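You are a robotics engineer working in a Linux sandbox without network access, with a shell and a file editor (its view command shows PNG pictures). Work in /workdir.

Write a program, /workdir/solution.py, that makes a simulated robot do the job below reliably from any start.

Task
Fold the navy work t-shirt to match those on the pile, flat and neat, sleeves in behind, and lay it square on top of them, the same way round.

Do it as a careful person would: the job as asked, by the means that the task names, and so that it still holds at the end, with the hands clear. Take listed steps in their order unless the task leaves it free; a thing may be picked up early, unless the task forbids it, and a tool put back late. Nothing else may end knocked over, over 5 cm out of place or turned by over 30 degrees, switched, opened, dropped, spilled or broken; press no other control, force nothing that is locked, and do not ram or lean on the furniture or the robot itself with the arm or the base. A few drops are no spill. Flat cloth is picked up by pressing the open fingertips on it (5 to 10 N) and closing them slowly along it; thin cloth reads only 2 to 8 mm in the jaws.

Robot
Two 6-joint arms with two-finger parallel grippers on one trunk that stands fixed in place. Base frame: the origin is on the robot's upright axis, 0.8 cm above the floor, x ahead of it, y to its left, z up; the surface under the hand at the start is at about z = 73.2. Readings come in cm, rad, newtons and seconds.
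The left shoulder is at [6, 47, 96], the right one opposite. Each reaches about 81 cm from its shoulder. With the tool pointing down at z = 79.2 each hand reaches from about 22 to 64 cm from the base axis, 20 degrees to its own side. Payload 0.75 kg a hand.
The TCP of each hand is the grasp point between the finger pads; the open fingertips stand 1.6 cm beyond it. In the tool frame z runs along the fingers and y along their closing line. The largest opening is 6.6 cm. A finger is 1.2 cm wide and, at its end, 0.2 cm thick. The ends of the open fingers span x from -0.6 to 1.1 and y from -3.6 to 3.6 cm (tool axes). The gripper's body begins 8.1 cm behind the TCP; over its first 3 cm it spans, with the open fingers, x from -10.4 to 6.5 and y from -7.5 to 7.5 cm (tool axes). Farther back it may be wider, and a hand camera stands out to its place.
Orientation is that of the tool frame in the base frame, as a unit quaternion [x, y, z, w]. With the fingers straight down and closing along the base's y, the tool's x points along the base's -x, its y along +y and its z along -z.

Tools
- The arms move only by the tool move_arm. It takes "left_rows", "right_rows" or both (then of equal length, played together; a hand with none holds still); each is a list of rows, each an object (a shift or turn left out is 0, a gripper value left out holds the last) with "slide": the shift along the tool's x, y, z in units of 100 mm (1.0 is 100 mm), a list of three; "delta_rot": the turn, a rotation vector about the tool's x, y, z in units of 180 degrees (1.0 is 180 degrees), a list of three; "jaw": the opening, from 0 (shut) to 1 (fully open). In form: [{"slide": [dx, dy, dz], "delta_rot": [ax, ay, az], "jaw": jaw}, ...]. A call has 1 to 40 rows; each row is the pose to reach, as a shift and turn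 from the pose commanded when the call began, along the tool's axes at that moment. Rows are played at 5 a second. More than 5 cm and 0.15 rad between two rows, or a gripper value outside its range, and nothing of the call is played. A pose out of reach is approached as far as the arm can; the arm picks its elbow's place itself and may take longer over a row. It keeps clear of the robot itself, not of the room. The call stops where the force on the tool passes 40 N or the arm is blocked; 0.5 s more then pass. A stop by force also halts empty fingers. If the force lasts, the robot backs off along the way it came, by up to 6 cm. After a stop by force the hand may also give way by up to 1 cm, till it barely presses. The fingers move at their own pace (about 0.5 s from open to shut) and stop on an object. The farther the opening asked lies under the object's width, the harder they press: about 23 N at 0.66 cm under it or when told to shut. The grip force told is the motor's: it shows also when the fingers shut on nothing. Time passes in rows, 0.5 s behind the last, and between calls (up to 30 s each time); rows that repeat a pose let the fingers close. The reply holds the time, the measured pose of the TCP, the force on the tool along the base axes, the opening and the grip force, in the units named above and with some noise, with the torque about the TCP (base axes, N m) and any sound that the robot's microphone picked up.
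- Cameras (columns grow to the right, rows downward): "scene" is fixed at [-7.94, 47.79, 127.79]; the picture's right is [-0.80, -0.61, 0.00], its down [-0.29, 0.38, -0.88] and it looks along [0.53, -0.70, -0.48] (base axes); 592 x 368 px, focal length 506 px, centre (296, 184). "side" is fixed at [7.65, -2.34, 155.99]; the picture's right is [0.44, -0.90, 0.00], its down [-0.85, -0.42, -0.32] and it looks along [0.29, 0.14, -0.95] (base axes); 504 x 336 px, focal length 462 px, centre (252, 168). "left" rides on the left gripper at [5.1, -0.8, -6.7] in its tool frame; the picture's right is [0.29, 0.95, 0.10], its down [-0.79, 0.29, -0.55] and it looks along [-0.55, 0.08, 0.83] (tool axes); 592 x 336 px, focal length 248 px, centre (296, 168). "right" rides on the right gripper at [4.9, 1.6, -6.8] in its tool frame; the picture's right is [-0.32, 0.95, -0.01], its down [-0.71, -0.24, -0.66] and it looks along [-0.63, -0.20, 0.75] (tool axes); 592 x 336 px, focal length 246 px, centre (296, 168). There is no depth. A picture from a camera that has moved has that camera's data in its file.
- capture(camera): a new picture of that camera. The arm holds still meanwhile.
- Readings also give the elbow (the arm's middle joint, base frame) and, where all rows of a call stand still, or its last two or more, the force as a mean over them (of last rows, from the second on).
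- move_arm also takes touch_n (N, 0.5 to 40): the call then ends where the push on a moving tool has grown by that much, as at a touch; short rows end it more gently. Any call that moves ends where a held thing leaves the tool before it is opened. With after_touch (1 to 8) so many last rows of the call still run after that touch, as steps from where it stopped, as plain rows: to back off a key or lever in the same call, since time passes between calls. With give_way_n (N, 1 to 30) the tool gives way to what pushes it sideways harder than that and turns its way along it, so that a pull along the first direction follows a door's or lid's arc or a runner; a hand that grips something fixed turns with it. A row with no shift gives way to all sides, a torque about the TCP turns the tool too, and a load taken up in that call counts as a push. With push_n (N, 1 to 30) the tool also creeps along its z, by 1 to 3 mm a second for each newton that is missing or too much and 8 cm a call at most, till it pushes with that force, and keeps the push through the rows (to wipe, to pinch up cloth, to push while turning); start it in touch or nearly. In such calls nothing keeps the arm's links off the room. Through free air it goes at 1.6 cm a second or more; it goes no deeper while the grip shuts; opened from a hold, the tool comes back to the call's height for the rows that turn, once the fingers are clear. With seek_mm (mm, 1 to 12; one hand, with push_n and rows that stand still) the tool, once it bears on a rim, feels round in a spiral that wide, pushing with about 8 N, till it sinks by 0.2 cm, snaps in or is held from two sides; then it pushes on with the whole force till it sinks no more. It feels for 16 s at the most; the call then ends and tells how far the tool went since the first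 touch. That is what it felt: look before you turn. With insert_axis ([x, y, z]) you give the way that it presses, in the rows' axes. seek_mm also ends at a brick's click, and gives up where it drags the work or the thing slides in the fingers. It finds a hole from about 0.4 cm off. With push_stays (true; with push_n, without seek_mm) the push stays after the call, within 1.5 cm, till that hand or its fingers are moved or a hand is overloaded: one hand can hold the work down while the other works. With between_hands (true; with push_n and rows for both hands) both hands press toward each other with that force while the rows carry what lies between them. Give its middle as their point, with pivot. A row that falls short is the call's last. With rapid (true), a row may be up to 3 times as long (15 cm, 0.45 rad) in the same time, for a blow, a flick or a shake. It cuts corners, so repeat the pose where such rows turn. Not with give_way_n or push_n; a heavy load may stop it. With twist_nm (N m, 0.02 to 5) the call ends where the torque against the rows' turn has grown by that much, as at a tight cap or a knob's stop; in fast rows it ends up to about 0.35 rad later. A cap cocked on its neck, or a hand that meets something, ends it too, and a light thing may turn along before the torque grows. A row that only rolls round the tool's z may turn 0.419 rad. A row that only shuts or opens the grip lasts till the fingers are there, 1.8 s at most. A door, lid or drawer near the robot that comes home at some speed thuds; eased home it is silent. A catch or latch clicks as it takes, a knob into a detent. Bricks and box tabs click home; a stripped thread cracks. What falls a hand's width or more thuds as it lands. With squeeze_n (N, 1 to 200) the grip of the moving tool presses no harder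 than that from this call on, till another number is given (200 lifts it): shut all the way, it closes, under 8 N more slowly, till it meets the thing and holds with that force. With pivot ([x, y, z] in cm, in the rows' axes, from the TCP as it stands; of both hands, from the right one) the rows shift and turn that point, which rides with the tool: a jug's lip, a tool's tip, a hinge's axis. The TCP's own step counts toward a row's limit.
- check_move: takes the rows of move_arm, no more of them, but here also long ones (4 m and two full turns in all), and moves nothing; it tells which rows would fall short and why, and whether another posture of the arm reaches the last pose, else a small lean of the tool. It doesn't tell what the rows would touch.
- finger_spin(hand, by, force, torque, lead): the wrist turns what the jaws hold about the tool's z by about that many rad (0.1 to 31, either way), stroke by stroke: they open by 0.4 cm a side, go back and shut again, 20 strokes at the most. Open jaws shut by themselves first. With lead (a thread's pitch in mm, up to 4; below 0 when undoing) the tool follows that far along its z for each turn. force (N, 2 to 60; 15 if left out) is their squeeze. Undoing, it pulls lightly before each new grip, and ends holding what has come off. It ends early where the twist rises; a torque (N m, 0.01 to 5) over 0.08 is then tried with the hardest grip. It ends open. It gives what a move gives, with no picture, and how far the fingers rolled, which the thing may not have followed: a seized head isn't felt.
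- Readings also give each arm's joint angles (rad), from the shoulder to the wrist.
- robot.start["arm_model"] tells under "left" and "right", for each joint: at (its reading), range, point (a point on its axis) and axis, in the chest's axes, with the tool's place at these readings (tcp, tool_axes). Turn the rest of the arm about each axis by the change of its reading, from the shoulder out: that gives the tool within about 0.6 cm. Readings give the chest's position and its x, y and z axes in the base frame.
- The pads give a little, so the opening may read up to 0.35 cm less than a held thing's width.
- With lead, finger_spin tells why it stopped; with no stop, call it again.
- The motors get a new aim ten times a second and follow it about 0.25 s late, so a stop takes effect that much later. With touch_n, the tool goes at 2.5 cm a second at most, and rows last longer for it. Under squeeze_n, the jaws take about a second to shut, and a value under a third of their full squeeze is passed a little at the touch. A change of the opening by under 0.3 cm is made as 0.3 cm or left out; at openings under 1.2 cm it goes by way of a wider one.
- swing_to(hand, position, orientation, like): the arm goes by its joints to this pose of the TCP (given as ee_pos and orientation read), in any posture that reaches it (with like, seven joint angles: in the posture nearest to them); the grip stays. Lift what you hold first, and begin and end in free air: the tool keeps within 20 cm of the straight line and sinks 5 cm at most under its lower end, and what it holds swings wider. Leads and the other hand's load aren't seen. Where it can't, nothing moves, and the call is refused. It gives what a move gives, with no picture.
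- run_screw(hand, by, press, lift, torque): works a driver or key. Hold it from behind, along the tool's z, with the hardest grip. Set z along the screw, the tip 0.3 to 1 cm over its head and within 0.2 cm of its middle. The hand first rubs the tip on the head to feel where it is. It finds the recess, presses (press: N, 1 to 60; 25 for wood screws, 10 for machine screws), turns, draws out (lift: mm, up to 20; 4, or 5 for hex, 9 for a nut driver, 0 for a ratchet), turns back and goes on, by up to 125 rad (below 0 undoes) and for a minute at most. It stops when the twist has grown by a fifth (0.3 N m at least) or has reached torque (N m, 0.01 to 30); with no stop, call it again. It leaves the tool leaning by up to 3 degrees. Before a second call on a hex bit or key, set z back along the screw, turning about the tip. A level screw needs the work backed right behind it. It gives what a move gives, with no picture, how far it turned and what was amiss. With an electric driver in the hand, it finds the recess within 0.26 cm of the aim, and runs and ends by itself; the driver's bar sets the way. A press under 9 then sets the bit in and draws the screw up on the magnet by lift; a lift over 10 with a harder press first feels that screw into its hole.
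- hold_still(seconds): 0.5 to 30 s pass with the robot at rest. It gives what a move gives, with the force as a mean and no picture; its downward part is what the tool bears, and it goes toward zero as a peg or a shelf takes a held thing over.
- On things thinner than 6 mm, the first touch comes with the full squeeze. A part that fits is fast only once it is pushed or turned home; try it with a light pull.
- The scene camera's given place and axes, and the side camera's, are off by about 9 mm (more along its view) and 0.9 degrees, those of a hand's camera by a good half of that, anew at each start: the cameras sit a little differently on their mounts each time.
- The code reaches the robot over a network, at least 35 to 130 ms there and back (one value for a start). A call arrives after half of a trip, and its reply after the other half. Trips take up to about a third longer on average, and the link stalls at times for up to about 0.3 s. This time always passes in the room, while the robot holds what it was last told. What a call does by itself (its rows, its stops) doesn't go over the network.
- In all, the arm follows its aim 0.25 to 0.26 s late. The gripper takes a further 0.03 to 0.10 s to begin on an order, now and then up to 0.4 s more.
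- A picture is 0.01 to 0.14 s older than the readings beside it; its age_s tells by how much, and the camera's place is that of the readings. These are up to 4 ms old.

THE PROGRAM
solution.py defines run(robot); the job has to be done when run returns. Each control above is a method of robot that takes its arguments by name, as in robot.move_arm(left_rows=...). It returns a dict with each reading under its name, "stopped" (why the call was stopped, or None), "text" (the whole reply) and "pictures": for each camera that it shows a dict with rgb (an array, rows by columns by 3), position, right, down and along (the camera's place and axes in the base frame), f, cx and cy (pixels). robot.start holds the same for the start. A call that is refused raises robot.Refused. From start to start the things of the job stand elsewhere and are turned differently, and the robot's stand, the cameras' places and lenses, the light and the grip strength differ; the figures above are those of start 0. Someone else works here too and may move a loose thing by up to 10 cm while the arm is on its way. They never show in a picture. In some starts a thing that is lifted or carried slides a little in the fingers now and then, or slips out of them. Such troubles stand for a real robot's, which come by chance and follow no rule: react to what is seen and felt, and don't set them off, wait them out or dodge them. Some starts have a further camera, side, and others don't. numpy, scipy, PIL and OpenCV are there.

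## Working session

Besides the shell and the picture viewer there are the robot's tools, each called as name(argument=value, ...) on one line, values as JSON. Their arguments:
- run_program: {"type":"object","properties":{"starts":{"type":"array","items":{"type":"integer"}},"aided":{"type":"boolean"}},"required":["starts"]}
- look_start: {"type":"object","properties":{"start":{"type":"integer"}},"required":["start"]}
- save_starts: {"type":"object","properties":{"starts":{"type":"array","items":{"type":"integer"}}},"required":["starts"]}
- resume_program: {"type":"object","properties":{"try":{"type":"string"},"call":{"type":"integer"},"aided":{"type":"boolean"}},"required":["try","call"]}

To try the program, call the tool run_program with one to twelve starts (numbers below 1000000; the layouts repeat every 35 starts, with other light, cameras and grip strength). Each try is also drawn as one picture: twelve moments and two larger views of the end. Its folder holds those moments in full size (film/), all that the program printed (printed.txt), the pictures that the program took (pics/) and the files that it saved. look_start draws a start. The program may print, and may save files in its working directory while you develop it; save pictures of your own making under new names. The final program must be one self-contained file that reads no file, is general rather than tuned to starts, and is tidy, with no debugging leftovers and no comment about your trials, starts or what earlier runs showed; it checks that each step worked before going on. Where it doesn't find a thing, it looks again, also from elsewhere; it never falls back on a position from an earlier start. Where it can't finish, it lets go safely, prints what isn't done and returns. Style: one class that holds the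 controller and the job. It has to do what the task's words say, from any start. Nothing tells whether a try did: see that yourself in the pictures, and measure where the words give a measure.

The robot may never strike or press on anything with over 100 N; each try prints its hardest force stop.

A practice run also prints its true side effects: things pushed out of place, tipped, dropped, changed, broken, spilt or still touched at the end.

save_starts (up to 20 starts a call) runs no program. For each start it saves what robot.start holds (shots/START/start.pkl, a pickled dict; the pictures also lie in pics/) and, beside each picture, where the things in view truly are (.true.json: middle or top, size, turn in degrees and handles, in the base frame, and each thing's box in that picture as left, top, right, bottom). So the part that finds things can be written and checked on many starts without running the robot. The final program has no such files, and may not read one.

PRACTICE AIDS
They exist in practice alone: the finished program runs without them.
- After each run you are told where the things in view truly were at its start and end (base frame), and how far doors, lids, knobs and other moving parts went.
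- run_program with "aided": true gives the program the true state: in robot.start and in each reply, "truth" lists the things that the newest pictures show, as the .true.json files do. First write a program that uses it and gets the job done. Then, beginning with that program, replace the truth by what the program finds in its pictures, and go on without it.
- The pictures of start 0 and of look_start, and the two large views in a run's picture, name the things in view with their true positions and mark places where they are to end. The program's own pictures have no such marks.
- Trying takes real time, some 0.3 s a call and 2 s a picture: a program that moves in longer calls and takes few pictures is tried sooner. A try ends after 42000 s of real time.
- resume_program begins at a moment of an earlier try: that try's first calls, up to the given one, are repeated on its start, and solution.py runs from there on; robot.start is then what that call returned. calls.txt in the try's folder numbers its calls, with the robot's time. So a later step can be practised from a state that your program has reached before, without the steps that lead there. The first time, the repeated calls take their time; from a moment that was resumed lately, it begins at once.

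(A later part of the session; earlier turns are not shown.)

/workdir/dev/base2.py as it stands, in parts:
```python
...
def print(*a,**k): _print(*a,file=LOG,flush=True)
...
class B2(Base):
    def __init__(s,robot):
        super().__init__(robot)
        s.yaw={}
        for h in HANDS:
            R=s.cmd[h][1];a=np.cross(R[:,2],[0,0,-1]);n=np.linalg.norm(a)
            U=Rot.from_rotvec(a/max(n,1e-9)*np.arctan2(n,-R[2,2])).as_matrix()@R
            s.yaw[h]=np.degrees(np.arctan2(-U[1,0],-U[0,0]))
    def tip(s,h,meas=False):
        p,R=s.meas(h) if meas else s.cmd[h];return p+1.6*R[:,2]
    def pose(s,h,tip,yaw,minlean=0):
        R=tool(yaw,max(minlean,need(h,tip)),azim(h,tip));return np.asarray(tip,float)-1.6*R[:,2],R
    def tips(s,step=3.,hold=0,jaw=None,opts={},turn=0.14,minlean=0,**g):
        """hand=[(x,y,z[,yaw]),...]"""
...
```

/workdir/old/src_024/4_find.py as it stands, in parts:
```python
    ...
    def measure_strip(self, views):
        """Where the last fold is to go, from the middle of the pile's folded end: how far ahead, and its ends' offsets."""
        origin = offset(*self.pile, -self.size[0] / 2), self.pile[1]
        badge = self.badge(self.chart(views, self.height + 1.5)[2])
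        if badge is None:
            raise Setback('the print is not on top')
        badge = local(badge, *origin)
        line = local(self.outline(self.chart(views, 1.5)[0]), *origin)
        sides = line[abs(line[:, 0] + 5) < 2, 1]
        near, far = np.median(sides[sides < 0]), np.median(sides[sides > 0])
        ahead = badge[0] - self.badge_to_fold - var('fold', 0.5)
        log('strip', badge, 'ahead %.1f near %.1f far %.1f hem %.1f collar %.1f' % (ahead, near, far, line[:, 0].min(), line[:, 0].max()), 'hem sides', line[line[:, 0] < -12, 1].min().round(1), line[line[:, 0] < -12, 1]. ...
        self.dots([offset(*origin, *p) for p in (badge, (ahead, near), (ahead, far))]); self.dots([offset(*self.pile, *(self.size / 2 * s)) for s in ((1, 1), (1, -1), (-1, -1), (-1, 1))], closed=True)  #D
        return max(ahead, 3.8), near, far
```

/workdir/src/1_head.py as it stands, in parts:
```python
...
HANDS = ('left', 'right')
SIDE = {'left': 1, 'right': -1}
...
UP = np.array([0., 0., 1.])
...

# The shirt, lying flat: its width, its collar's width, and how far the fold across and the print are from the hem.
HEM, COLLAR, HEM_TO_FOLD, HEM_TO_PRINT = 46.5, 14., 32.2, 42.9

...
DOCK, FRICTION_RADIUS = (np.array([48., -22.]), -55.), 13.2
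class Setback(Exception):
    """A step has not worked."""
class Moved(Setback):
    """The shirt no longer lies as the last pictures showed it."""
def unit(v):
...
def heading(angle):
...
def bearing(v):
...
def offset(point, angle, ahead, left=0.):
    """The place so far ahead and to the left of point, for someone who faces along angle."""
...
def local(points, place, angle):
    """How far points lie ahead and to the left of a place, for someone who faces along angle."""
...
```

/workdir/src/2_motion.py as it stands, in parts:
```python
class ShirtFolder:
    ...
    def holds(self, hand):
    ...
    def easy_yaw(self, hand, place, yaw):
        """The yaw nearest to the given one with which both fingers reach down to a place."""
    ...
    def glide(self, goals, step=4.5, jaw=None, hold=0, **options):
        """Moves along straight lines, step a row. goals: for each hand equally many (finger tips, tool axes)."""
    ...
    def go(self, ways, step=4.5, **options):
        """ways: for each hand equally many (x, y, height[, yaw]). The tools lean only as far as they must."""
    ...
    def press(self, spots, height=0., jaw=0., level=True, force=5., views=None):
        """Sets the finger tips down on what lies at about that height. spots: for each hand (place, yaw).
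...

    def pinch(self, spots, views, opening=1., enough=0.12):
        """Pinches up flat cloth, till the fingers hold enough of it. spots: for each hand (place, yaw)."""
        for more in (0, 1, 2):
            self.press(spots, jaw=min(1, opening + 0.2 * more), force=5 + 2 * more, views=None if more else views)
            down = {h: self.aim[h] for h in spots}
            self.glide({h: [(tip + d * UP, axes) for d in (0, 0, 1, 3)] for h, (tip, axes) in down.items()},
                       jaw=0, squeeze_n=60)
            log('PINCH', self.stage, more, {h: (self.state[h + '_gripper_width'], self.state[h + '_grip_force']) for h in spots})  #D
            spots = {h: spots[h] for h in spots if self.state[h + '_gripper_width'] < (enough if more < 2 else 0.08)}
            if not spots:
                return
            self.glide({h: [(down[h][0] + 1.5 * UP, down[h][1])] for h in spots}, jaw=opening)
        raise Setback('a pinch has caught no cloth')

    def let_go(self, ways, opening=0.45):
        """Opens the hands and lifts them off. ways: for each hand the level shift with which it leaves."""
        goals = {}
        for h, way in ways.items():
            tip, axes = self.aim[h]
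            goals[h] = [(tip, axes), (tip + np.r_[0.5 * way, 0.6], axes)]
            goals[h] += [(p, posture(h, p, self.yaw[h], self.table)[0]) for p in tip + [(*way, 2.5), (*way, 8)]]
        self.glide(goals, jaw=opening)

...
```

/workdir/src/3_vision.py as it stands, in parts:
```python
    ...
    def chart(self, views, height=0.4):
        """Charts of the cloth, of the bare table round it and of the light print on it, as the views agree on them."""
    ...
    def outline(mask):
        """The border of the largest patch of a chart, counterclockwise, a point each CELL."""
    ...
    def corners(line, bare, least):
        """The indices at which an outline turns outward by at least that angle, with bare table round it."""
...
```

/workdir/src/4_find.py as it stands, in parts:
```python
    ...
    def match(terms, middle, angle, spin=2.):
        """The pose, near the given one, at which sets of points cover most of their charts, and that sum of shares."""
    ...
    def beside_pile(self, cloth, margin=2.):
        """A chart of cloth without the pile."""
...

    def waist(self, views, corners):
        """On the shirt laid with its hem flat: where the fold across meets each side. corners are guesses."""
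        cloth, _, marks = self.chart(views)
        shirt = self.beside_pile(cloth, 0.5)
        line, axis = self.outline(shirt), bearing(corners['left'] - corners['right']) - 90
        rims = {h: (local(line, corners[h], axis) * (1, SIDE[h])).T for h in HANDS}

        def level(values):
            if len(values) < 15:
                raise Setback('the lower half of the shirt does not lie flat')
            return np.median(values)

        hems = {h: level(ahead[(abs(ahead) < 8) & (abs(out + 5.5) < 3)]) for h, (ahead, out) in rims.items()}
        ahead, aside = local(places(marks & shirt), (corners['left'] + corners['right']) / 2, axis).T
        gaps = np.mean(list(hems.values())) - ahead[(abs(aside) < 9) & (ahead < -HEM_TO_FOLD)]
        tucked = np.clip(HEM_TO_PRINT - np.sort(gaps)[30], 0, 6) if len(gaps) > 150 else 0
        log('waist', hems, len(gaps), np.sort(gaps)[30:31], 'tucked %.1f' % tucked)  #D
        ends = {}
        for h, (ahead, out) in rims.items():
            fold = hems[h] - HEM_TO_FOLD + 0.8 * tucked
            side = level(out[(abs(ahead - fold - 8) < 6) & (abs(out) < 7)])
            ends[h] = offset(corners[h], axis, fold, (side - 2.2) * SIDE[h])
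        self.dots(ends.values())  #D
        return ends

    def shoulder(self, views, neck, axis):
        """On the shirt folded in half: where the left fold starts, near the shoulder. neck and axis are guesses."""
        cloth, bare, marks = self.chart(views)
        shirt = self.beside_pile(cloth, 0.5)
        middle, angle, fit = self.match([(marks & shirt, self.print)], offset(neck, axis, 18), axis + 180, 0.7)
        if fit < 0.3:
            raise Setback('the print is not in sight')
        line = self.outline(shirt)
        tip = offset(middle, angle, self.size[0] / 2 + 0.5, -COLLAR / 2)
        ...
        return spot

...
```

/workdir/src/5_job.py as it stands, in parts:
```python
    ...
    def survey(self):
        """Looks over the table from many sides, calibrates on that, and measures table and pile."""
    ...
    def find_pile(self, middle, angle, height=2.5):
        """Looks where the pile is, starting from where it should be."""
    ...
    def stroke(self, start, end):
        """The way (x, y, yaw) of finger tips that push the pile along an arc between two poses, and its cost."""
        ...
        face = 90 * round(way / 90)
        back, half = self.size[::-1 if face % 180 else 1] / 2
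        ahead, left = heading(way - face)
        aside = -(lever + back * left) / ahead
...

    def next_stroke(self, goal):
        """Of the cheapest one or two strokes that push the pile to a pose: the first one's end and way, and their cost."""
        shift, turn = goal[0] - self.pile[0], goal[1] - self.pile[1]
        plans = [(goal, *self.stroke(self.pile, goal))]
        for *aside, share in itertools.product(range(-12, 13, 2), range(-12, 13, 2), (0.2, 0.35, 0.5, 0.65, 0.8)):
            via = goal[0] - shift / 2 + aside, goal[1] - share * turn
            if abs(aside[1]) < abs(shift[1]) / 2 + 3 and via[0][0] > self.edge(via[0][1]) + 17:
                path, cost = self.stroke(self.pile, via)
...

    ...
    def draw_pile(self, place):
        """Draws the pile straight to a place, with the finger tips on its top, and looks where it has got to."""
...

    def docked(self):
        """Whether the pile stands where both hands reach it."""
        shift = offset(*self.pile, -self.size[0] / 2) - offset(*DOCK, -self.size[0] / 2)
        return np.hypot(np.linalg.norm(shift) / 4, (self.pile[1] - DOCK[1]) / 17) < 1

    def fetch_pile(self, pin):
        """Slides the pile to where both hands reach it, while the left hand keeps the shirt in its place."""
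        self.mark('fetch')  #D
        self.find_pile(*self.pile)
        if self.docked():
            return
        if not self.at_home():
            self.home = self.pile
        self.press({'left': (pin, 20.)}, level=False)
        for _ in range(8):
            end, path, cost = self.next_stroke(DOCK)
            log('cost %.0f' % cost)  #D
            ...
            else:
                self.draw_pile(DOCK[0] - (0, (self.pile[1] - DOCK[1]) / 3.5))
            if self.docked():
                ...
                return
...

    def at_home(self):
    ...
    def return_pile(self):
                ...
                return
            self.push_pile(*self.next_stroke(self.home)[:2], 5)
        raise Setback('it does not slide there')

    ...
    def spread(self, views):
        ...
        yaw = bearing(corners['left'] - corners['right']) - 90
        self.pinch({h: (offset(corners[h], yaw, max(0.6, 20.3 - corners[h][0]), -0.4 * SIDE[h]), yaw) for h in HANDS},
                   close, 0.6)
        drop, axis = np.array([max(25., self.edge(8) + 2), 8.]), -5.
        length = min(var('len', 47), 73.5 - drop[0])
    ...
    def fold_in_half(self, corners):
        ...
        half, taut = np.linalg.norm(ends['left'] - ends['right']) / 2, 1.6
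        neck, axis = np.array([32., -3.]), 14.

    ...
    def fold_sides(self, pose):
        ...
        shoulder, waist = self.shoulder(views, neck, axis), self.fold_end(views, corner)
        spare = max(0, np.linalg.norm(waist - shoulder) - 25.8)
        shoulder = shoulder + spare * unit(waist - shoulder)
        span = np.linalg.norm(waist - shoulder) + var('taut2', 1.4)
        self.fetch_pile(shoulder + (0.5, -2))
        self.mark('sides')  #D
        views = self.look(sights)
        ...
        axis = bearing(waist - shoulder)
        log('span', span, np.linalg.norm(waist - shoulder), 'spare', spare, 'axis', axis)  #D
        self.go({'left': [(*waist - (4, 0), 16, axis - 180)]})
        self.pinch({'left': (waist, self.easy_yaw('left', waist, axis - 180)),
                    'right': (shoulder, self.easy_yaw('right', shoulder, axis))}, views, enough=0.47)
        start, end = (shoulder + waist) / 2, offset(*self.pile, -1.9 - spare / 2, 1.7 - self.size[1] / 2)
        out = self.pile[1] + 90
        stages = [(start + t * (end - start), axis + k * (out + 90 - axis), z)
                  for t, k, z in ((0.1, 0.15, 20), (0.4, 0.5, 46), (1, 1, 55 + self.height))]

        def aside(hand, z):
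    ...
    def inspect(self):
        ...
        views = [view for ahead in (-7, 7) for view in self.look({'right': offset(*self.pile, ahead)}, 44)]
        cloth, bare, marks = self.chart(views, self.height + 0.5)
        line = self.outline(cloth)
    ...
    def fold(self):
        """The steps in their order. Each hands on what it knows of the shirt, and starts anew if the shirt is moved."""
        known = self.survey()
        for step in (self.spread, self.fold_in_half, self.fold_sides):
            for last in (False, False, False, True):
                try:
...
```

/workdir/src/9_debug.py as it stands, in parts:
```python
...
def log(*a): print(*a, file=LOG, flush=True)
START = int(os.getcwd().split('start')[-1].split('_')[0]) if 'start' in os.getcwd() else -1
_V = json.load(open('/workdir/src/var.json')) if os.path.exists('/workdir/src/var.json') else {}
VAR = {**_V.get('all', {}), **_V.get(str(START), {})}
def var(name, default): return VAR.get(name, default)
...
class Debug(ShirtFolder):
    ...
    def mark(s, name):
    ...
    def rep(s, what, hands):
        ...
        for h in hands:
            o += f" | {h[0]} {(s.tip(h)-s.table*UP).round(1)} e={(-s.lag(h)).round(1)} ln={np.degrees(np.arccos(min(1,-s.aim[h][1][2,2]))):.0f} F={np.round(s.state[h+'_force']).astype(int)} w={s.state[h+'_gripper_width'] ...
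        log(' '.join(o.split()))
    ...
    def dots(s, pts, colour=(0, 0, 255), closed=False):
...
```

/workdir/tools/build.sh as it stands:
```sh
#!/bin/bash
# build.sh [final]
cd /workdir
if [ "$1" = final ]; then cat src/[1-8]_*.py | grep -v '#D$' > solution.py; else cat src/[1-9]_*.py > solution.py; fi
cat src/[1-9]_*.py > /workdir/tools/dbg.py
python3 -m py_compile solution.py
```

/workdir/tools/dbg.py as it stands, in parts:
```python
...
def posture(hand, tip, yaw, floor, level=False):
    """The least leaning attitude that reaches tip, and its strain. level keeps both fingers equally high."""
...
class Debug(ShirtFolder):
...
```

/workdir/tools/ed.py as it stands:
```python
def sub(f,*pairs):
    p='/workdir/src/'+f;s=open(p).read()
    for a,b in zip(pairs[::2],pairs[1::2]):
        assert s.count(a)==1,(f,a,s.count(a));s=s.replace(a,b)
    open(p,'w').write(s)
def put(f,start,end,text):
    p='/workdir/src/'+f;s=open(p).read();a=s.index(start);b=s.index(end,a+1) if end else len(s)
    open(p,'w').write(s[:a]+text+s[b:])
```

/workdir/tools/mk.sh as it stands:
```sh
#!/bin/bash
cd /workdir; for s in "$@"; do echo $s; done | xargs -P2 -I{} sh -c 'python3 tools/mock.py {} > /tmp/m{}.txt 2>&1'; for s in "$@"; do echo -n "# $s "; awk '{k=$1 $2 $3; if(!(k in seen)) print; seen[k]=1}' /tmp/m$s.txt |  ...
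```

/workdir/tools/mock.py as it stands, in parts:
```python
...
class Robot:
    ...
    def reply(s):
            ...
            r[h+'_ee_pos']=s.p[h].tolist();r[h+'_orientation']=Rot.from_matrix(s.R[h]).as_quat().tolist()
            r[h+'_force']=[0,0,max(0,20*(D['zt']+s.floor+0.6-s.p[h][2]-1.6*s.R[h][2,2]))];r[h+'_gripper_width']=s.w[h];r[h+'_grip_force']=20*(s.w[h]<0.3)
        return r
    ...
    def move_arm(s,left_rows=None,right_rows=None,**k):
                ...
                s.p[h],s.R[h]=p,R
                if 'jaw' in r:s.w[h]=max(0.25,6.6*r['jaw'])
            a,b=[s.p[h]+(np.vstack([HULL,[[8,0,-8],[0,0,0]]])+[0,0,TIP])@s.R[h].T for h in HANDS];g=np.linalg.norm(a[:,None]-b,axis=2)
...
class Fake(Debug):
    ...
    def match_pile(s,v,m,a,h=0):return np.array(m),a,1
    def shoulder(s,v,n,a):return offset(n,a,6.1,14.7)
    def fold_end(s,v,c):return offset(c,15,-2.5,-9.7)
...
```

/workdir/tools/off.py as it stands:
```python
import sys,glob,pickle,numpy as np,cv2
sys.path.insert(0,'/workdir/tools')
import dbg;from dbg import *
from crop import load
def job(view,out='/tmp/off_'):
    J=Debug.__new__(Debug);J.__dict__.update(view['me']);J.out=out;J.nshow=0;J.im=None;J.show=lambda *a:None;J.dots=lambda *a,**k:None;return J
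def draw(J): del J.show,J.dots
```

View /workdir/view/a.png

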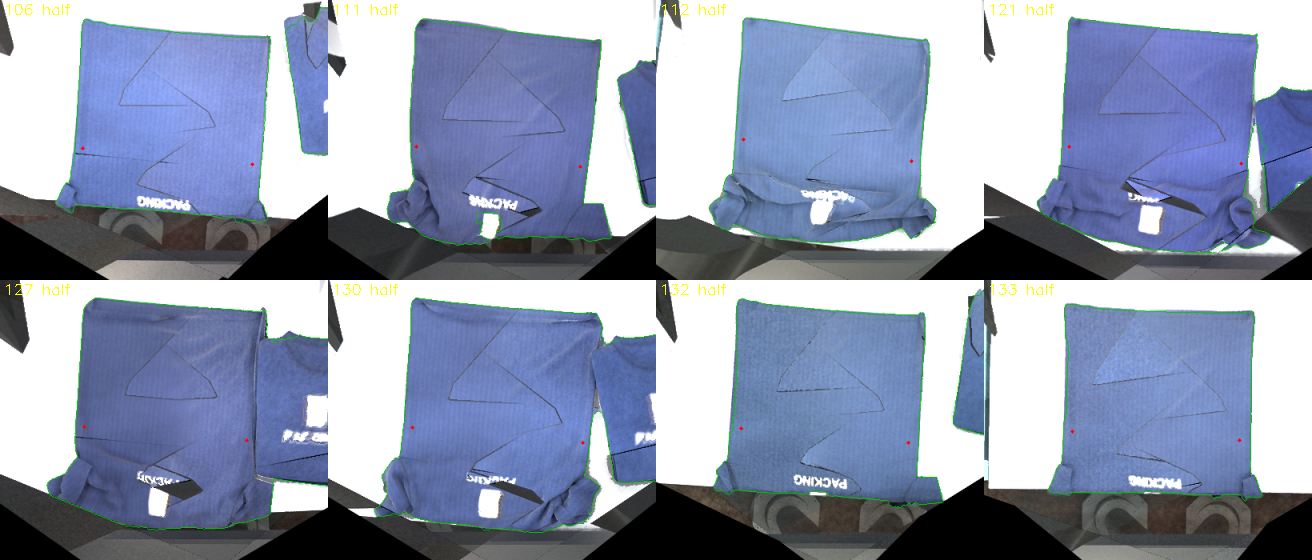

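```bash
cd /workdir
cat > /tmp/e3.py <<'E'
import sys;sys.path.insert(0,'/workdir/tools')
from ed import *
sub('1_head.py',"HEM, COLLAR, HEM_TO_FOLD, HEM_TO_PRINT = 46.5, 14., 32.2, 42.9","HEM, COLLAR, HEM_TO_FOLD = 46.5, 14., 32.2",
"how far the fold across and the print are from the hem","how far the fold across is from the hem")
put('2_motion.py',"    def pinch(self","    def let_go(",'''    def pinch(self, spots, views, opening=1., enough=0.12, inward=None):
        """Pinches up flat cloth till the fingers hold enough of it, and tells where they did.

        spots: for each hand (place, yaw). inward: for some hands the shift from one try to the next.
        """
        spots, wanting = dict(spots), list(spots)
        for more in (0, 1, 2):
            self.press({h: spots[h] for h in wanting}, jaw=min(1, opening + 0.2 * more), force=5 + 2 * more,
                       views=None if more else views)
            down = {h: self.aim[h] for h in wanting}
            self.glide({h: [down[h]] * 2 for h in wanting}, jaw=0, squeeze_n=60)
            self.glide({h: [(tip + d * UP, axes) for d in (0.2, 1, 3)] for h, (tip, axes) in down.items()},
                       jaw=0, squeeze_n=200)
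            log('PINCH', self.stage, more, {h: (self.state[h + '_gripper_width'], self.state[h + '_grip_force']) for h in wanting})  #D
            wanting = [h for h in wanting if not self.holds(h) or more < 2 and self.state[h + '_gripper_width'] < enough]
            if not wanting:
                return {h: place for h, (place, _) in spots.items()}
            self.glide({h: [(down[h][0] + 1.5 * UP, down[h][1])] for h in wanting}, jaw=opening)
            spots.update({h: (spots[h][0] + inward[h], spots[h][1]) for h in wanting if h in (inward or {})})
        raise Setback('a pinch has caught no cloth')

''')
put('4_find.py',"    def waist(self","    def shoulder(",'''    def waist(self, views, corners):
        """On the shirt laid with its hem flat: where the fold across meets each side. corners are guesses."""
        cloth, bare, _ = self.chart(views)
        shirt = self.beside_pile(cloth, 0.5)
        rim = np.array([(0, y) for y in np.arange(-0.9, 1, 0.1)] + [(-x, y) for x in np.arange(0.05, 1, 0.1) for y in (-1, 1)])
        outer, inner = (rim * (HEM_TO_FOLD, HEM / 2 + gap) + (gap, 0) for gap in (1.5, -2))
        middle, _, fit = self.match([(bare, outer), (shirt, inner)], (corners['left'] + corners['right']) / 2,
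                                    axis := bearing(corners['left'] - corners['right']) - 90, 0.7)
        log('waist fit %.2f' % fit, middle - (corners['left'] + corners['right']) / 2)  #D
        line, ends = self.outline(shirt), {}
        for h in HANDS:
            ahead, out = (local(line, middle, axis) * (1, SIDE[h]) - (0, HEM / 2)).T
            hem = ahead[(abs(ahead) < 6) & (abs(out + 5.5) < 3)]
            side = out[(abs(ahead + HEM_TO_FOLD - 5) < 5) & (abs(out) < 7)]
            if fit < 1.4 or min(len(hem), len(side)) < 15:
                raise Setback('the lower half of the shirt does not lie flat')
            ends[h] = offset(middle, axis, np.median(hem) - HEM_TO_FOLD, (HEM / 2 + np.median(side) - 2.2) * SIDE[h])
        self.dots(ends.values())  #D
        return ends

''')
sub('5_job.py',
"    def next_stroke(self, goal):\n        \"\"\"Of the cheapest one or two strokes that push the pile to a pose:","    def next_stroke(self, goal, slack):\n        \"\"\"Of the cheapest one or two strokes that push the pile near a pose:",
"        plans = [(goal, *self.stroke(self.pile, goal))]\n",
"""        plans = []
        for miss in slack * np.array(list(itertools.product(np.linspace(-1, 1, 5), repeat=3))):
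            end = goal[0] + miss[:2], goal[1] + 3 * miss[2]
            path, cost = self.stroke(self.pile, end)
            plans.append((end, path, cost + 12 * np.sum((miss / slack) ** 2)))
""",
"            if abs(aside[1]) < abs(shift[1]) / 2 + 3 and","            if abs(aside[1]) < abs(shift[1]) / 2 + 3 and",
"        back, half = self.size[::-1 if face % 180 else 1] / 2\n","        back, half = self.size[::-1 if face % 180 else 1] / 2 + (2 * (face == 180), 0)\n",
"self.next_stroke(DOCK)","self.next_stroke((DOCK[0] - (1.5, 0), DOCK[1] - 3), 2.5)",
"self.next_stroke(self.home)","self.next_stroke(self.home, 1.2)",
"np.linalg.norm(shift) / 4,","np.linalg.norm(shift) / 4.5,",
"self.draw_pile(DOCK[0] - (0, (self","self.draw_pile(DOCK[0] - (3, (self",
"""        self.find_pile(*self.pile)
        if self.docked():
            return
        if not self.at_home():
            self.home = self.pile
""","""        untouched = self.pile is self.home
        self.find_pile(*self.pile)
        if untouched and not self.at_home():
            self.home = self.pile
        if self.docked():
            return
""",
"    def docked(self):",'''    def make_room(self):
        """Draws the pile aside if it stands where the shirt is to be laid out, or too far off to be pushed from there."""
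        self.mark('room')  #D
        (x, y), angle = self.pile
        leftmost = y + abs(heading(angle))[::-1] @ self.size / 2
        if x > 53 or leftmost > -22.5:
            self.draw_pile(np.array([max(min(x, 47), self.edge(y) + 18), y - max(leftmost + 26, 0)]))

    def docked(self):''',
"        known = self.survey()\n","        known = self.survey()\n        self.make_room()\n",
"""        self.pinch({h: (offset(corners[h], yaw, max(0.6, 20.3 - corners[h][0]), -0.4 * SIDE[h]), yaw) for h in HANDS},
                   close, 0.6)
""","""        for h in HANDS:
            if corners[h][0] < 19.4:
                spot = offset(corners[h], yaw, 21 - corners[h][0], -1.5 * SIDE[h])
                self.press({h: (spot, yaw)})
                self.go({h: [(*spot + (5, 0), self.aim[h][0][2] - self.table), (*spot + (5, 0), 10)]}, step=2)
                raise Moved('the hem lies too near the robot')
        self.pinch({h: (offset(corners[h], yaw, max(0.6, 20.3 - corners[h][0]), -0.4 * SIDE[h]), yaw) for h in HANDS},
                   close, 0.6)
""",
"""        spare = max(0, np.linalg.norm(waist - shoulder) - 25.8)
        shoulder = shoulder + spare * unit(waist - shoulder)
        span = np.linalg.norm(waist - shoulder) + var('taut2', 1.4)
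        self.fetch_pile(shoulder + (0.5, -2))
""","""        length = np.linalg.norm(waist - shoulder)
        chest = shoulder + max(0, length - var('span', 24)) * unit(waist - shoulder)
        self.fetch_pile(shoulder + (1.5, -2))
""",
"""        log('span', span, np.linalg.norm(waist - shoulder), 'spare', spare, 'axis', axis)  #D
""","""        log('span', length, np.linalg.norm(waist - shoulder), 'axis', axis)  #D
""",
"""        self.pinch({'left': (waist, self.easy_yaw('left', waist, axis - 180)),
                    'right': (shoulder, self.easy_yaw('right', shoulder, axis))}, views, enough=0.47)
        start, end = (shoulder + waist) / 2, offset(*self.pile, -1.9 - spare / 2, 1.7 - self.size[1] / 2)
""","""        chest = self.pinch({'left': (waist, self.easy_yaw('left', waist, axis - 180)),
                            'right': (chest, self.easy_yaw('right', chest, axis))},
                           views, enough=var('enough', 0.45), inward={'right': 2 * heading(axis)})['right']
        spare = np.linalg.norm(chest - shoulder)
        span = length - spare + var('taut2', 1.4)
        start, end = (chest + waist) / 2, offset(*self.pile, -1.5 - spare / 2, 1.7 - self.size[1] / 2)
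""",
"((0.1, 0.15, 20), (0.4, 0.5, 46), (1, 1, 55 + self.height))","((0.1, 0.15, 20), (0.3, 0.4, 54 + self.height), (1, 1, 55 + self.height))",
"self.chart(views, self.height + 0.5)","self.chart(views, self.height + 1.5)")
sub('9_debug.py',"w={s.state[h+'_gripper_width']}\"","w={s.state[h+'_gripper_width']}/{s.state[h+'_grip_force']:.0f}\"")
import json
json.dump({str(s):{'span':22.5} for s in (122,162,107,141,147,125)},open('/workdir/src/var.json','w'))
E
python3 /tmp/e3.py; tools/build.sh; sed -i 's/027_start/028_start/; s/\[:2\];J=job(V\[0\])/[:4]\n    if not V: continue\n    J=job(V[0])/' /tmp/w.py; python3 /tmp/w.py | tr '\n' ';'; echo; W=250 tools/mk.sh 2 17 22 13 28 20
```

```text
06 waist fit 2.00 [-0.65 -0.5 ];11 waist fit 2.00 [ 0.65 -1.75];12 waist fit 2.00 [ 1.1  -1.75];21 waist fit 1.95 [ 1.15 -0.95];27 waist fit 1.82 [2.4  0.45];30 waist fit 1.86 [ 2.05 -0.8 ];32 waist fit 2.00 [-0.3  -0.45];33 waist fit 2.00 [-0.65 -0.15];
# 2 TROUBLE the hem lies too near the robot;
The shirt is not neatly folded on the pile: the hem lies too near the robot.
done t= 79.5
# 17 draw 52 -31 2 47 -40;cost 79;stroke 47 -40 2 46 -22 -54 44 -54 92 33 -27 35;TROUBLE the right hand cannot reach 41 14;stroke 46 -22 -54 52 -30 2 29 -13 -54 36 -40 2;
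The shirt is not neatly folded on the pile: the right hand cannot reach [41. 14.].
sides hands close 3.2 (2, 6, 5, 0, (([61., 18., 82.]), ([ 0.2, -0. , -1. ])), (([39., 13., 82.]), ([ 0.3,  0.4, -0.8])))
done t= 147.6
# 22 draw 47 -30 -4 47 -41;cost 73;stroke 47 -41 -4 50 -27 -39 40 -54 85 37 -34 50;cost 27;stroke 50 -27 -39 46 -22 -58 60 -47 140 49 -43 122 ;TROUBLE the right hand cannot reach 41 14;stroke 46 -22 -58 48 -28 -22 30 -10 -58 29 -28 -22;stroke 48 -28 -22 4
The shirt is not neatly folded on the pile: the right hand cannot reach [41. 14.].
sides hands close 3.2 (2, 6, 5, 0, (([61., 18., 82.]), ([ 0.2, -0. , -1. ])), (([39., 13., 81.]), ([ 0.3,  0.4, -0.8])))
done t= 170.9
# 13 draw 58 -35 -7 47 -42;cost 72;stroke 47 -42 -7 53 -30 -40 38 -55 82 38 -35 49;cost 30;stroke 53 -30 -40 46 -22 -58 65 -47 139 52 -42 122 ;TROUBLE the right hand cannot reach 41 14;stroke 46 -22 -58 52 -30 -32 33 -8 -58 34 -24 -32;stroke 52 -30 -32 58
The shirt is not neatly folded on the pile: the right hand cannot reach [41. 14.].
sides hands close 3.2 (2, 6, 5, 0, (([61., 18., 82.]), ([ 0.2, -0. , -1. ])), (([39., 13., 82.]), ([ 0.3,  0.4, -0.8])))
done t= 168.2
# 28 cost 114;stroke 52 -53 19 53 -31 -30 51 -68 109 40 -40 59;cost 41;stroke 53 -31 -30 46 -22 -58 65 -50 149 48 -44 122 ;TROUBLE the right hand cannot reach 41 14;stroke 46 -22 -58 53 -33 -19 34 -8 -58 35 -30 -19;stroke 53 -33 -19 51 -43 0 53 -18 -109 4
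The shirt is not neatly folded on the pile: the right hand cannot reach [41. 14.].
sides hands close 3.2 (2, 6, 5, 0, (([61., 18., 82.]), ([ 0.2, -0. , -1. ])), (([39., 13., 82.]), ([ 0.3,  0.4, -0.8])))
done t= 179.8
# 20 draw 55 -35 -17 47 -44;cost 71;stroke 47 -44 -17 52 -31 -43 39 -56 72 40 -38 46;cost 30;stroke 52 -31 -43 46 -22 -58 63 -49 136 52 -42 122 ;TROUBLE the right hand cannot reach 41 14;stroke 46 -22 -58 55 -35 -17 35 -7 -58 37 -31 -17 ;
The shirt is not neatly folded on the pile: the right hand cannot reach [41. 14.].
sides hands close 3.2 (2, 6, 5, 0, (([61., 18., 82.]), ([ 0.2, -0. , -1. ])), (([39., 13., 82.]), ([ 0.3,  0.4, -0.8])))
done t= 158.2
```

```bash
cd /workdir && python3 - <<'E'
import sys;sys.path.insert(0,'/workdir/tools')
from dbg import *
J=Debug.__new__(Debug)
for J.table in (73.2,75):
  for y in (9,11,13):
    o=[]
    for x in (35,37,39,41,43):
        a=J.easy_yaw('right',(x,y),20);ax,b=posture('right',np.r_[x,y,J.table],a,J.table,True);o.append('%d/%d/%.1f'%(a-20,np.degrees(np.arccos(-ax[2,2])),b))
    print(J.table,y,*o)
E
grep -h '^shoulder: tip' runs/02[78]*/log.txt | sed 's/.*axis//' | tr '\n' ';'
```

```text
73.2 9 0/18/0.0 0/23/0.0 0/26/0.0 0/29/0.0 0/35/0.0
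73.2 11 0/28/0.0 0/31/0.0 0/37/0.0 3/38/0.0 9/38/0.0
73.2 13 6/33/0.0 6/37/0.0 9/39/0.0 15/39/0.0 21/40/0.0
75 9 0/18/0.0 0/21/0.0 0/26/0.0 0/29/0.0 0/33/0.0
75 11 0/26/0.0 0/31/0.0 0/34/0.0 0/38/0.0 3/39/0.0
75 13 0/37/0.0 3/38/0.0 6/39/0.0 9/39/0.0 15/40/0.0
 14.8 [37.33 13.62]; 14.7 [36.45 12.61]; 13.2 [36.32 13.68]; 13.3 [35.12 13.14]; 12.9 [36.44 14.16]; 10.8 [38.53 12.07]; 8.9 [36.9  13.81]; 11.2 [37.07 13.63]; 11.5 [36.99 13.61]; 11.9 [35.59 13.42]; 12.3 [36.51 12.45]; 13.4 [37.32 13.2 ]; 14.4 [35.24 13.22]; 13.7 [35.83 12.85]; 13.1 [36.41 12.65]; 13.9 [35.73 13.93]; 15.1 [36.36 14.26]; 12.5 [36.62 14.41]; 11.1 [35.91 14.53]; 12.8 [36.54 13.35];
```

```bash
cd /workdir && python3 - <<'E'
import sys;sys.path.insert(0,'/workdir/tools')
from ed import *
sub('5_job.py',"np.array([32., -3.]), 14.","np.array([32., -5.]), 14.","leftmost > -22.5","leftmost > -23.5","leftmost + 26","leftmost + 27","inward={'right': 2 * heading(axis)}","inward={'right': 1.5 * heading(axis)}")
sub('2_motion.py',"            spots.update({h: (spots[h][0] + inward[h], spots[h][1]) for h in wanting if h in (inward or {})})\n",
"""            for h in set(wanting) & set(inward or ()):
                place = spots[h][0] + inward[h]
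                yaw = self.easy_yaw(h, place, spots[h][1])
                if posture(h, np.r_[place, self.table], yaw, self.table, True)[1] < 0.5:
                    spots[h] = place, yaw
""")
E
sed -i 's/s.w\[h\]=max(0.25,/s.w[h]=max(0.5,/; s/20\*(s.w\[h\]<0.3)/20*(s.w[h]<0.6)/; s/offset(n,a,6.1,14.7)/offset(n,a,8.3,15)/' tools/mock.py; tools/build.sh; W=250 tools/mk.sh 17 33 1 21; mkdir -p old/src_029; cp src/* old/src_029/
```

```text
# 17 draw 52 -31 2 47 -41;cost 80;stroke 47 -41 2 50 -25 -36 41 -55 92 37 -32 53 ;cost 28;stroke 50 -25 -36 46 -22 -54 61 -43 143 51 -42 125;stroke 46 -22 -54 52 -30 2 29 -13 -54 36 -40 2;
done t= 165.4
# 33 draw 48 -32 12 47 -44;cost 90;stroke 47 -44 12 44 -33 -12 46 -58 102 38 -46 77;cost 54;stroke 44 -33 -12 46 -22 -54 36 -45 77 31 -25 35;stroke 46 -22 -54 51 -27 -21 28 -12 -54 31 -29 -21;stroke 51 -27 -21 48 -32 12 45 -10 -111 34 -21 -77;
done t= 177.3
# 1 draw 59 -39 6 47 -42;cost 84;stroke 47 -42 6 44 -32 -16 46 -56 96 38 -44 73;cost 49;stroke 44 -32 -16 46 -22 -54 35 -43 73 32 -25 35;stroke 46 -22 -54 59 -30 -15 29 -12 -54 40 -33 -15;stroke 59 -30 -15 59 -39 6 53 -14 -105 48 -26 -83;
done t= 175.6
# 21 cost 93;stroke 49 -52 -5 53 -35 -39 43 -66 84 41 -43 50;cost 41;stroke 53 -35 -39 46 -22 -58 63 -54 140 50 -43 122 ;stroke 46 -22 -58 53 -33 -31 35 -7 -58 37 -25 -31 ;stroke 53 -33 -31 49 -52 -5 56 -18 -121 45 -38 -95;
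done t= 173.1
```

run_program(starts=[122,138,118,107,141,147,162,125,120,123,124,134], aided=true)

```text
start 122: the program ran to its end; ended at 202 s after 141 calls; force stops 0; side effects: none; picture: runs/029_start122/film.png
truly, at the start (base frame, cm): navy work t-shirt middle [47.4, 21.2, 76.0], its own corners (two of the hem, then the upper outer ends) [[34.6, 6.3, 74.5], [32.1, 35.9, 74.7], [54.0, 44.6, 74.8], [50.1, 2.3, 76.7]], the middle of its top edge [60.5, 25.1, 75.1], 32% lying open; folded work t-shirt middle [53.8, -30.8, 77.2], turned -87.0 degrees; folded work t-shirt middle [54.5, -32.0, 75.2], turned -90.0 degrees
truly, at the end (base frame, cm): navy work t-shirt middle [52.1, -31.6, 79.5], its own corners (two of the hem, then the upper outer ends) [[64.3, -28.4, 78.7], [65.1, -37.9, 78.4], [59.6, -29.4, 79.1], [60.4, -31.9, 78.3]], the middle of its top edge [70.1, -32.4, 78.4], 29% lying open; folded work t-shirt middle [54.3, -30.6, 77.2], turned -90.0 degrees; folded work t-shirt middle [55.3, -32.1, 75.2], turned -92.0 degrees

start 138: the program ran to its end; ended at 238 s after 156 calls; force stops 0; side effects: none; picture: runs/029_start138/film.png
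truly, at the start (base frame, cm): navy work t-shirt middle [38.8, 17.9, 75.9], its own corners (two of the hem, then the upper outer ends) [[24.2, 4.7, 74.3], [25.4, 34.3, 74.6], [48.3, 40.2, 74.6], [39.0, -1.2, 76.6]], the middle of its top edge [52.3, 20.0, 75.0], 32% lying open; folded work t-shirt middle [48.7, -32.6, 77.1], turned -79.0 degrees; folded work t-shirt middle [49.2, -32.4, 75.1], turned -82.0 degrees
truly, at the end (base frame, cm): navy work t-shirt middle [47.5, -32.5, 79.2], its own corners (two of the hem, then the upper outer ends) [[59.9, -27.0, 78.2], [64.2, -36.6, 78.2], [53.8, -28.3, 79.0], [54.6, -33.8, 78.2]], the middle of its top edge [64.3, -28.7, 78.2], 29% lying open; folded work t-shirt middle [49.5, -30.9, 77.1], turned -80.0 degrees; folded work t-shirt middle [49.9, -31.1, 75.1], turned -86.0 degrees

start 118: the program ran to its end; ended at 222 s after 144 calls; force stops 0; side effects: none; picture: runs/029_start118/film.png
truly, at the start (base frame, cm): navy work t-shirt middle [49.2, 9.0, 74.8], its own corners (two of the hem, then the upper outer ends) [[35.7, -5.3, 73.3], [34.6, 24.4, 73.5], [56.9, 32.0, 73.5], [51.0, -10.0, 75.5]], the middle of its top edge [62.5, 12.3, 73.9], 32% lying open; folded work t-shirt middle [58.7, -34.9, 76.0], turned -95.0 degrees
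truly, at the end (base frame, cm): navy work t-shirt middle [57.0, -34.9, 78.2], its own corners (two of the hem, then the upper outer ends) [[67.3, -33.3, 77.2], [71.8, -44.4, 77.2], [63.2, -33.8, 78.7], [61.8, -37.9, 77.1]], the middle of its top edge [75.3, -37.3, 77.2], 30% lying open; folded work t-shirt middle [58.9, -34.5, 76.0], turned -98.0 degrees; folded work t-shirt middle [59.9, -35.6, 74.0], turned -99.0 degrees

start 107: the program ran to its end; ended at 93 s after 82 calls; force stops 0; side effects: none; picture: runs/029_start107/film.png
truly, at the start (base frame, cm): navy work t-shirt middle [32.5, 6.1, 76.7], its own corners (two of the hem, then the upper outer ends) [[17.5, -6.7, 75.1], [19.6, 22.9, 75.4], [42.6, 28.2, 75.4], [32.2, -13.0, 77.4]], the middle of its top edge [46.0, 7.9, 75.8], 32% lying open; folded work t-shirt middle [44.6, -46.4, 77.9], turned -89.0 degrees; folded work t-shirt middle [45.2, -47.4, 75.9], turned -91.0 degrees
truly, at the end (base frame, cm): navy work t-shirt middle [46.7, 3.6, 76.0], its own corners (two of the hem, then the upper outer ends) [[29.8, 9.0, 75.6], [72.3, 25.5, 76.1], [26.7, 21.0, 75.1], [65.4, -22.5, 75.1]], the middle of its top edge [31.3, -13.4, 75.1], 49% lying open; folded work t-shirt middle [44.5, -46.4, 77.9], turned -88.0 degrees; folded work t-shirt middle [45.1, -47.4, 75.9], turned -91.0 degrees
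The shirt is not neatly folded on the pile: the lower half of the shirt does not lie flat.

start 141: the program ran to its end; ended at 244 s after 154 calls; force stops 0; side effects: none; picture: runs/029_start141/film.png
truly, at the start (base frame, cm): navy work t-shirt middle [46.6, 5.2, 75.5], its own corners (two of the hem, then the upper outer ends) [[31.0, -6.8, 74.0], [34.7, 22.6, 74.2], [57.9, 26.7, 74.2], [45.4, -13.8, 76.2]], the middle of its top edge [60.3, 6.3, 74.6], 32% lying open
truly, at the end (base frame, cm): navy work t-shirt middle [59.3, -39.9, 79.0], its own corners (two of the hem, then the upper outer ends) [[70.8, -35.2, 77.9], [74.3, -44.9, 77.9], [64.3, -37.0, 78.6], [66.4, -38.1, 78.0]], the middle of its top edge [77.0, -37.1, 77.9], 29% lying open; folded work t-shirt middle [60.5, -39.0, 76.7], turned -82.0 degrees; folded work t-shirt middle [60.8, -39.4, 74.7], turned -84.0 degrees

start 147: the program ran to its end; ended at 252 s after 155 calls; force stops 0; side effects: none; picture: runs/029_start147/film.png
truly, at the start (base frame, cm): navy work t-shirt middle [35.0, -2.1, 75.6], its own corners (two of the hem, then the upper outer ends) [[19.8, -14.7, 74.1], [22.4, 14.9, 74.3], [45.5, 19.7, 74.3], [34.4, -21.2, 76.3]], the middle of its top edge [48.6, -0.6, 74.7], 32% lying open; folded work t-shirt middle [44.1, -50.1, 76.8], turned -86.0 degrees; folded work t-shirt middle [44.5, -50.1, 74.8], turned -89.0 degrees
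truly, at the end (base frame, cm): navy work t-shirt middle [42.2, -49.6, 78.9], its own corners (two of the hem, then the upper outer ends) [[54.7, -44.4, 78.0], [58.6, -55.0, 78.0], [48.5, -48.4, 78.3], [47.7, -50.5, 78.0]], the middle of its top edge [59.2, -48.4, 78.2], 29% lying open; folded work t-shirt middle [43.9, -48.2, 76.8], turned -88.0 degrees; folded work t-shirt middle [45.1, -47.9, 74.8], turned -90.0 degrees

start 162: the program ran to its end; ended at 226 s after 149 calls; force stops 0; side effects: none; picture: runs/029_start162/film.png
truly, at the start (base frame, cm): navy work t-shirt middle [41.8, 15.9, 75.0], its own corners (two of the hem, then the upper outer ends) [[32.9, -1.6, 73.4], [23.5, 26.5, 73.7], [42.7, 40.2, 73.7], [48.9, -1.8, 75.7]], the middle of its top edge [53.7, 22.8, 74.1], 32% lying open; folded work t-shirt middle [47.2, -30.8, 76.2], turned -94.0 degrees; punch comb middle [48.9, 79.5, 76.8], turned -87.0 degrees; folded work t-shirt middle [47.6, -32.0, 74.2], turned -96.0 degrees
truly, at the end (base frame, cm): navy work t-shirt middle [45.0, -31.0, 78.6], its own corners (two of the hem, then the upper outer ends) [[57.1, -27.3, 77.4], [59.8, -39.5, 77.5], [49.6, -30.6, 79.2], [53.5, -30.2, 77.3]], the middle of its top edge [62.7, -31.7, 77.4], 28% lying open; folded work t-shirt middle [46.1, -30.2, 76.2], turned -92.0 degrees; folded work t-shirt middle [47.1, -31.8, 74.2], turned -94.0 degrees

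start 125: the program ran to its end; ended at 191 s after 139 calls; force stops 0; side effects: none; picture: runs/029_start125/film.png
truly, at the start (base frame, cm): navy work t-shirt middle [48.2, 4.3, 76.6], its own corners (two of the hem, then the upper outer ends) [[35.4, -10.6, 75.0], [32.9, 19.0, 75.3], [54.9, 27.7, 75.3], [50.9, -14.5, 77.3]], the middle of its top edge [61.3, 8.2, 75.7], 32% lying open; folded work t-shirt middle [55.4, -36.9, 77.8], turned -105.0 degrees; folded work t-shirt middle [55.5, -36.9, 75.7], turned -108.0 degrees
truly, at the end (base frame, cm): navy work t-shirt middle [54.4, -36.6, 80.1], its own corners (two of the hem, then the upper outer ends) [[65.3, -37.5, 78.9], [65.9, -50.3, 79.0], [61.0, -36.6, 79.8], [62.7, -37.9, 79.0]], the middle of its top edge [71.0, -43.8, 78.9], 30% lying open; folded work t-shirt middle [56.3, -36.1, 77.8], turned -108.0 degrees; folded work t-shirt middle [56.9, -36.3, 75.7], turned -111.0 degrees

start 120: the program ran to its end; ended at 211 s after 142 calls; force stops 0; side effects: none; picture: runs/029_start120/film.png
truly, at the start (base frame, cm): navy work t-shirt middle [44.0, 1.8, 76.7], its own corners (two of the hem, then the upper outer ends) [[30.9, -12.8, 75.2], [29.1, 16.8, 75.4], [51.2, 25.0, 75.4], [46.3, -17.2, 77.4]], the middle of its top edge [57.3, 5.3, 75.8], 32% lying open
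truly, at the end (base frame, cm): navy work t-shirt middle [51.9, -41.2, 80.1], its own corners (two of the hem, then the upper outer ends) [[66.0, -38.7, 79.0], [67.6, -50.2, 79.1], [56.2, -38.6, 79.4], [58.7, -44.9, 79.0]], the middle of its top edge [68.8, -42.8, 79.3], 28% lying open; folded work t-shirt middle [52.6, -40.6, 77.9], turned -95.0 degrees; folded work t-shirt middle [53.6, -41.8, 75.9], turned -96.0 degrees

start 123: the program ran to its end; ended at 215 s after 141 calls; force stops 0; side effects: none; picture: runs/029_start123/film.png
truly, at the start (base frame, cm): navy work t-shirt middle [40.7, 5.9, 75.8], its own corners (two of the hem, then the upper outer ends) [[26.6, -7.8, 74.2], [26.7, 21.9, 74.5], [49.3, 28.6, 74.5], [41.7, -13.1, 76.5]], the middle of its top edge [54.1, 8.6, 74.9], 32% lying open
truly, at the end (base frame, cm): navy work t-shirt middle [46.9, -44.1, 79.2], its own corners (two of the hem, then the upper outer ends) [[58.7, -41.4, 78.1], [65.2, -52.4, 78.0], [52.8, -39.9, 79.8], [51.3, -44.2, 78.1]], the middle of its top edge [63.6, -44.9, 78.5], 27% lying open; folded work t-shirt middle [47.6, -43.7, 77.0], turned -89.0 degrees; folded work t-shirt middle [48.9, -44.0, 75.0], turned -89.0 degrees

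start 124: the program ran to its end; ended at 76 s after 68 calls; force stops 1, the hardest at 50 N; side effects: work pile was pushed out of place; work pile was pushed out of place; picture: runs/029_start124/film.png
truly, at the start (base frame, cm): navy work t-shirt middle [37.5, 18.7, 75.8], its own corners (two of the hem, then the upper outer ends) [[33.6, -0.6, 74.3], [17.0, 24.0, 74.6], [31.9, 42.3, 74.6], [49.1, 3.5, 76.5]], the middle of its top edge [47.1, 28.5, 75.0], 32% lying open; folded work t-shirt middle [69.3, -16.8, 77.1], turned -59.0 degrees; folded work t-shirt middle [70.3, -17.5, 75.0], turned -62.0 degrees
truly, at the end (base frame, cm): navy work t-shirt middle [37.5, 18.7, 75.8], its own corners (two of the hem, then the upper outer ends) [[33.6, -0.6, 74.3], [17.0, 24.0, 74.6], [31.9, 42.3, 74.6], [49.1, 3.5, 76.5]], the middle of its top edge [47.1, 28.5, 75.0], 32% lying open; folded work t-shirt middle [59.0, -36.6, 70.1], turned -51.0 degrees; folded work t-shirt middle [65.0, -28.8, 77.1], turned -57.0 degrees
The shirt is not neatly folded on the pile: the left hand cannot reach [21. 25.].
The pile is not back in its place: a move ended early (stopped in row 15 (right hand): the force on the tool passed its limit at 50 N (the readings are from after the stop); the commanded pose is now the measured one).

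start 134: the program ran to its end; ended at 221 s after 155 calls; force stops 0; side effects: none; picture: runs/029_start134/film.png
truly, at the start (base frame, cm): navy work t-shirt middle [42.0, 5.8, 75.9], its own corners (two of the hem, then the upper outer ends) [[30.6, -10.1, 74.4], [25.5, 19.1, 74.6], [46.6, 29.7, 74.6], [46.4, -12.7, 76.6]], the middle of its top edge [54.8, 10.8, 75.0], 32% lying open
truly, at the end (base frame, cm): navy work t-shirt middle [44.8, -39.1, 79.2], its own corners (two of the hem, then the upper outer ends) [[56.1, -33.0, 78.3], [61.5, -44.8, 79.1], [52.8, -37.1, 78.2], [50.8, -40.1, 78.2]], the middle of its top edge [62.4, -38.1, 78.3], 30% lying open; folded work t-shirt middle [45.8, -37.8, 77.1], turned -81.0 degrees; folded work t-shirt middle [46.9, -38.0, 75.1], turned -86.0 degrees
```

```bash
cd /workdir; python3 tools/edges.py 029; for s in 118 120 122 123 125 134 138 141 147 162; do echo $s $(grep -h -E '^PINCH|^span|^inspect' runs/029_start$s/log.txt | sed -E "s/PINCH|'left':|'right':|[{},]|inspect|axis.*//g; s/([0-9]\.[0-9][0-9])[0-9]+/\1/g; s/\.[0-9]\)/)/g") $(grep -c '^cost' runs/029_start$s/log.txt); done; python3 tools/pk.py 5 $(for s in 118 120 122 123 125 134 138 141 147 162; do echo 029_$s:check:right:0; done); python3 -c "
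import cv2;a=cv2.imread('/workdir/view/a.png');cv2.imwrite('/workdir/view/a.png',cv2.resize(a,None,fx=.8,fy=.8,interpolation=cv2.INTER_AREA))"
```

```text
      left(col mid fold)  right(col mid fold) bottom(l r) tips(l r) print x y a | believed pile - true
 118  15.0  15.1  14.7 -15.1 -15.4   nan -18.7 -17.4  17.9  18.2   0.0   0.0   0.9   0.0   0.0  -0.5 
 120  15.0  14.3  12.8 -15.1 -15.3   nan -18.2 -18.0  16.2  16.6  -1.3  -0.2  -3.0  -1.1   0.0   0.6 
 122  12.9  13.9  13.5 -16.5 -15.9   nan -19.5 -19.9  16.7  16.0  -1.5  -1.5  -4.6  -0.7  -0.4  -2.2 span:22.5
 123  13.8  15.0  15.5 -14.6 -14.4   nan -16.7 -17.1  16.6  17.4  -0.9   0.4  -1.3  -0.2   0.8  -1.8 
 125  13.2  14.1  14.3 -16.6 -15.7 -15.3 -19.1 -18.4  18.0  17.1  -0.5  -1.2  -6.0  -0.1  -0.3  -1.4 span:22.5
 134  13.1  14.3  15.1 -17.8 -16.2 -15.0 -18.4 -18.9  17.0  16.2  -0.7  -1.7  -7.0  -0.7  -0.6  -3.8 
 138  14.9  14.4  13.7 -15.2 -15.2   nan -20.6 -18.4  15.7  16.2  -1.7  -0.2   0.7  -0.8  -0.3  -0.1 
 141  13.6  14.4  14.6 -15.7 -16.0 -15.6 -17.3 -17.4  17.7  18.4   0.4  -0.6  -0.7  -0.0  -0.5  -1.5 span:22.5
 147  14.1  14.5  14.2 -15.4 -15.5 -15.6 -18.9 -17.3  16.5  16.9  -1.0  -0.5   3.1  -0.2  -0.2   1.1 span:22.5
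 162  14.2  13.9  13.4 -15.0 -15.0 -14.9 -17.1 -17.2  17.7  17.7   0.1  -1.2  -3.6  -0.3  -0.0   1.4 span:22.5
mean  13.9  14.4  14.3 -15.3 -15.4 -15.3 -18.6 -17.7  16.9  17.0  -0.8  -0.5  -2.1  -0.3  -0.2  -0.9
 std   0.8   0.4   0.8   0.9   0.5   0.3   1.1   0.9   0.7   0.8   0.7   0.7   3.1   0.4   0.4   1.5
118 spread 0 (0.2 21) (0.2 21) half 0 (0.36 21) (0.41 20) span 25.44 25.72 sides 0 (0.63 11) (0.65 13) beyond 1.5 fit 0.72 angle 1.4 [0. 0.] 2
120 spread 0 (0.22 33) (0.17 33) half 0 (0.31 30) (0.41 3) span 23.81 24.12 sides 0 (0.65 9) (0.58 23) beyond 1.6 fit 0.76 angle -2.7 [-0.18 -0.24] 2
122 spread 0 (0.21 24) (0.18 25) half 0 (0.32 25) (0.35 24) span 27.04 27.37 sides 0 (0.71 10) (0.62 14) beyond 2.7 fit 0.81 angle -2.7 [-0.77 -1.24] 2
123 spread 0 (0.18 32) (0.16 32) half 0 (0.56 3) (0.39 32) span 22.87 23.38 sides 0 (0.52 31) (0.6 19) beyond 1.4 fit 0.70 angle -1.3 [-0.53 -0.79] 2
125 spread 0 (0.24 28) (0.24 28) half 0 (0.37 28) (0.37 28) span 26.15 26.67 sides 0 (0.61 16) (0.65 20) beyond 2.8 fit 0.71 angle -6.7 [-0.33 -0.74] 2
134 spread 0 (0.18 32) (0.23 32) half 0 (0.48 3) (0.39 8) span 25.88 26.12 sides 0 (0.62 21) (0.68 21) beyond 3.1 fit 0.70 angle -2.8 [-0. -1.24] 2
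138 spread 0 (0.25 33) (0.2 33) half 0 (0.45 4) (0.38 26) span 24.79 24.92 sides 0 (0.65 11) (0.61 24) beyond 2.2 fit 0.76 angle 2.9 [-0.92 0.19] 2
141 spread 0 (0.22 24) (0.19 24) half 0 (0.41 23) (0.35 23) span 26.25 26.58 sides 0 (0.46 14) (0.62 16) beyond 1.9 fit 0.73 angle 0.3 [ 0.26 -0.24] 2
147 spread 0 (0.23 33) (0.18 33) half 0 (0.41 11) (0.38 8) span 23.81 24.15 sides 0 (0.6 22) (0.65 26) beyond 2.0 fit 0.63 angle 0.6 [-0.79 -0.72] 3
162 spread 0 (0.22 32) (0.16 33) half 0 (0.34 33) (0.36 29) span 25.46 25.50 sides 0 (0.62 21) (0.52 32) beyond 1.7 fit 0.80 angle -4.1 [ 0.45 -0.97] 2
```

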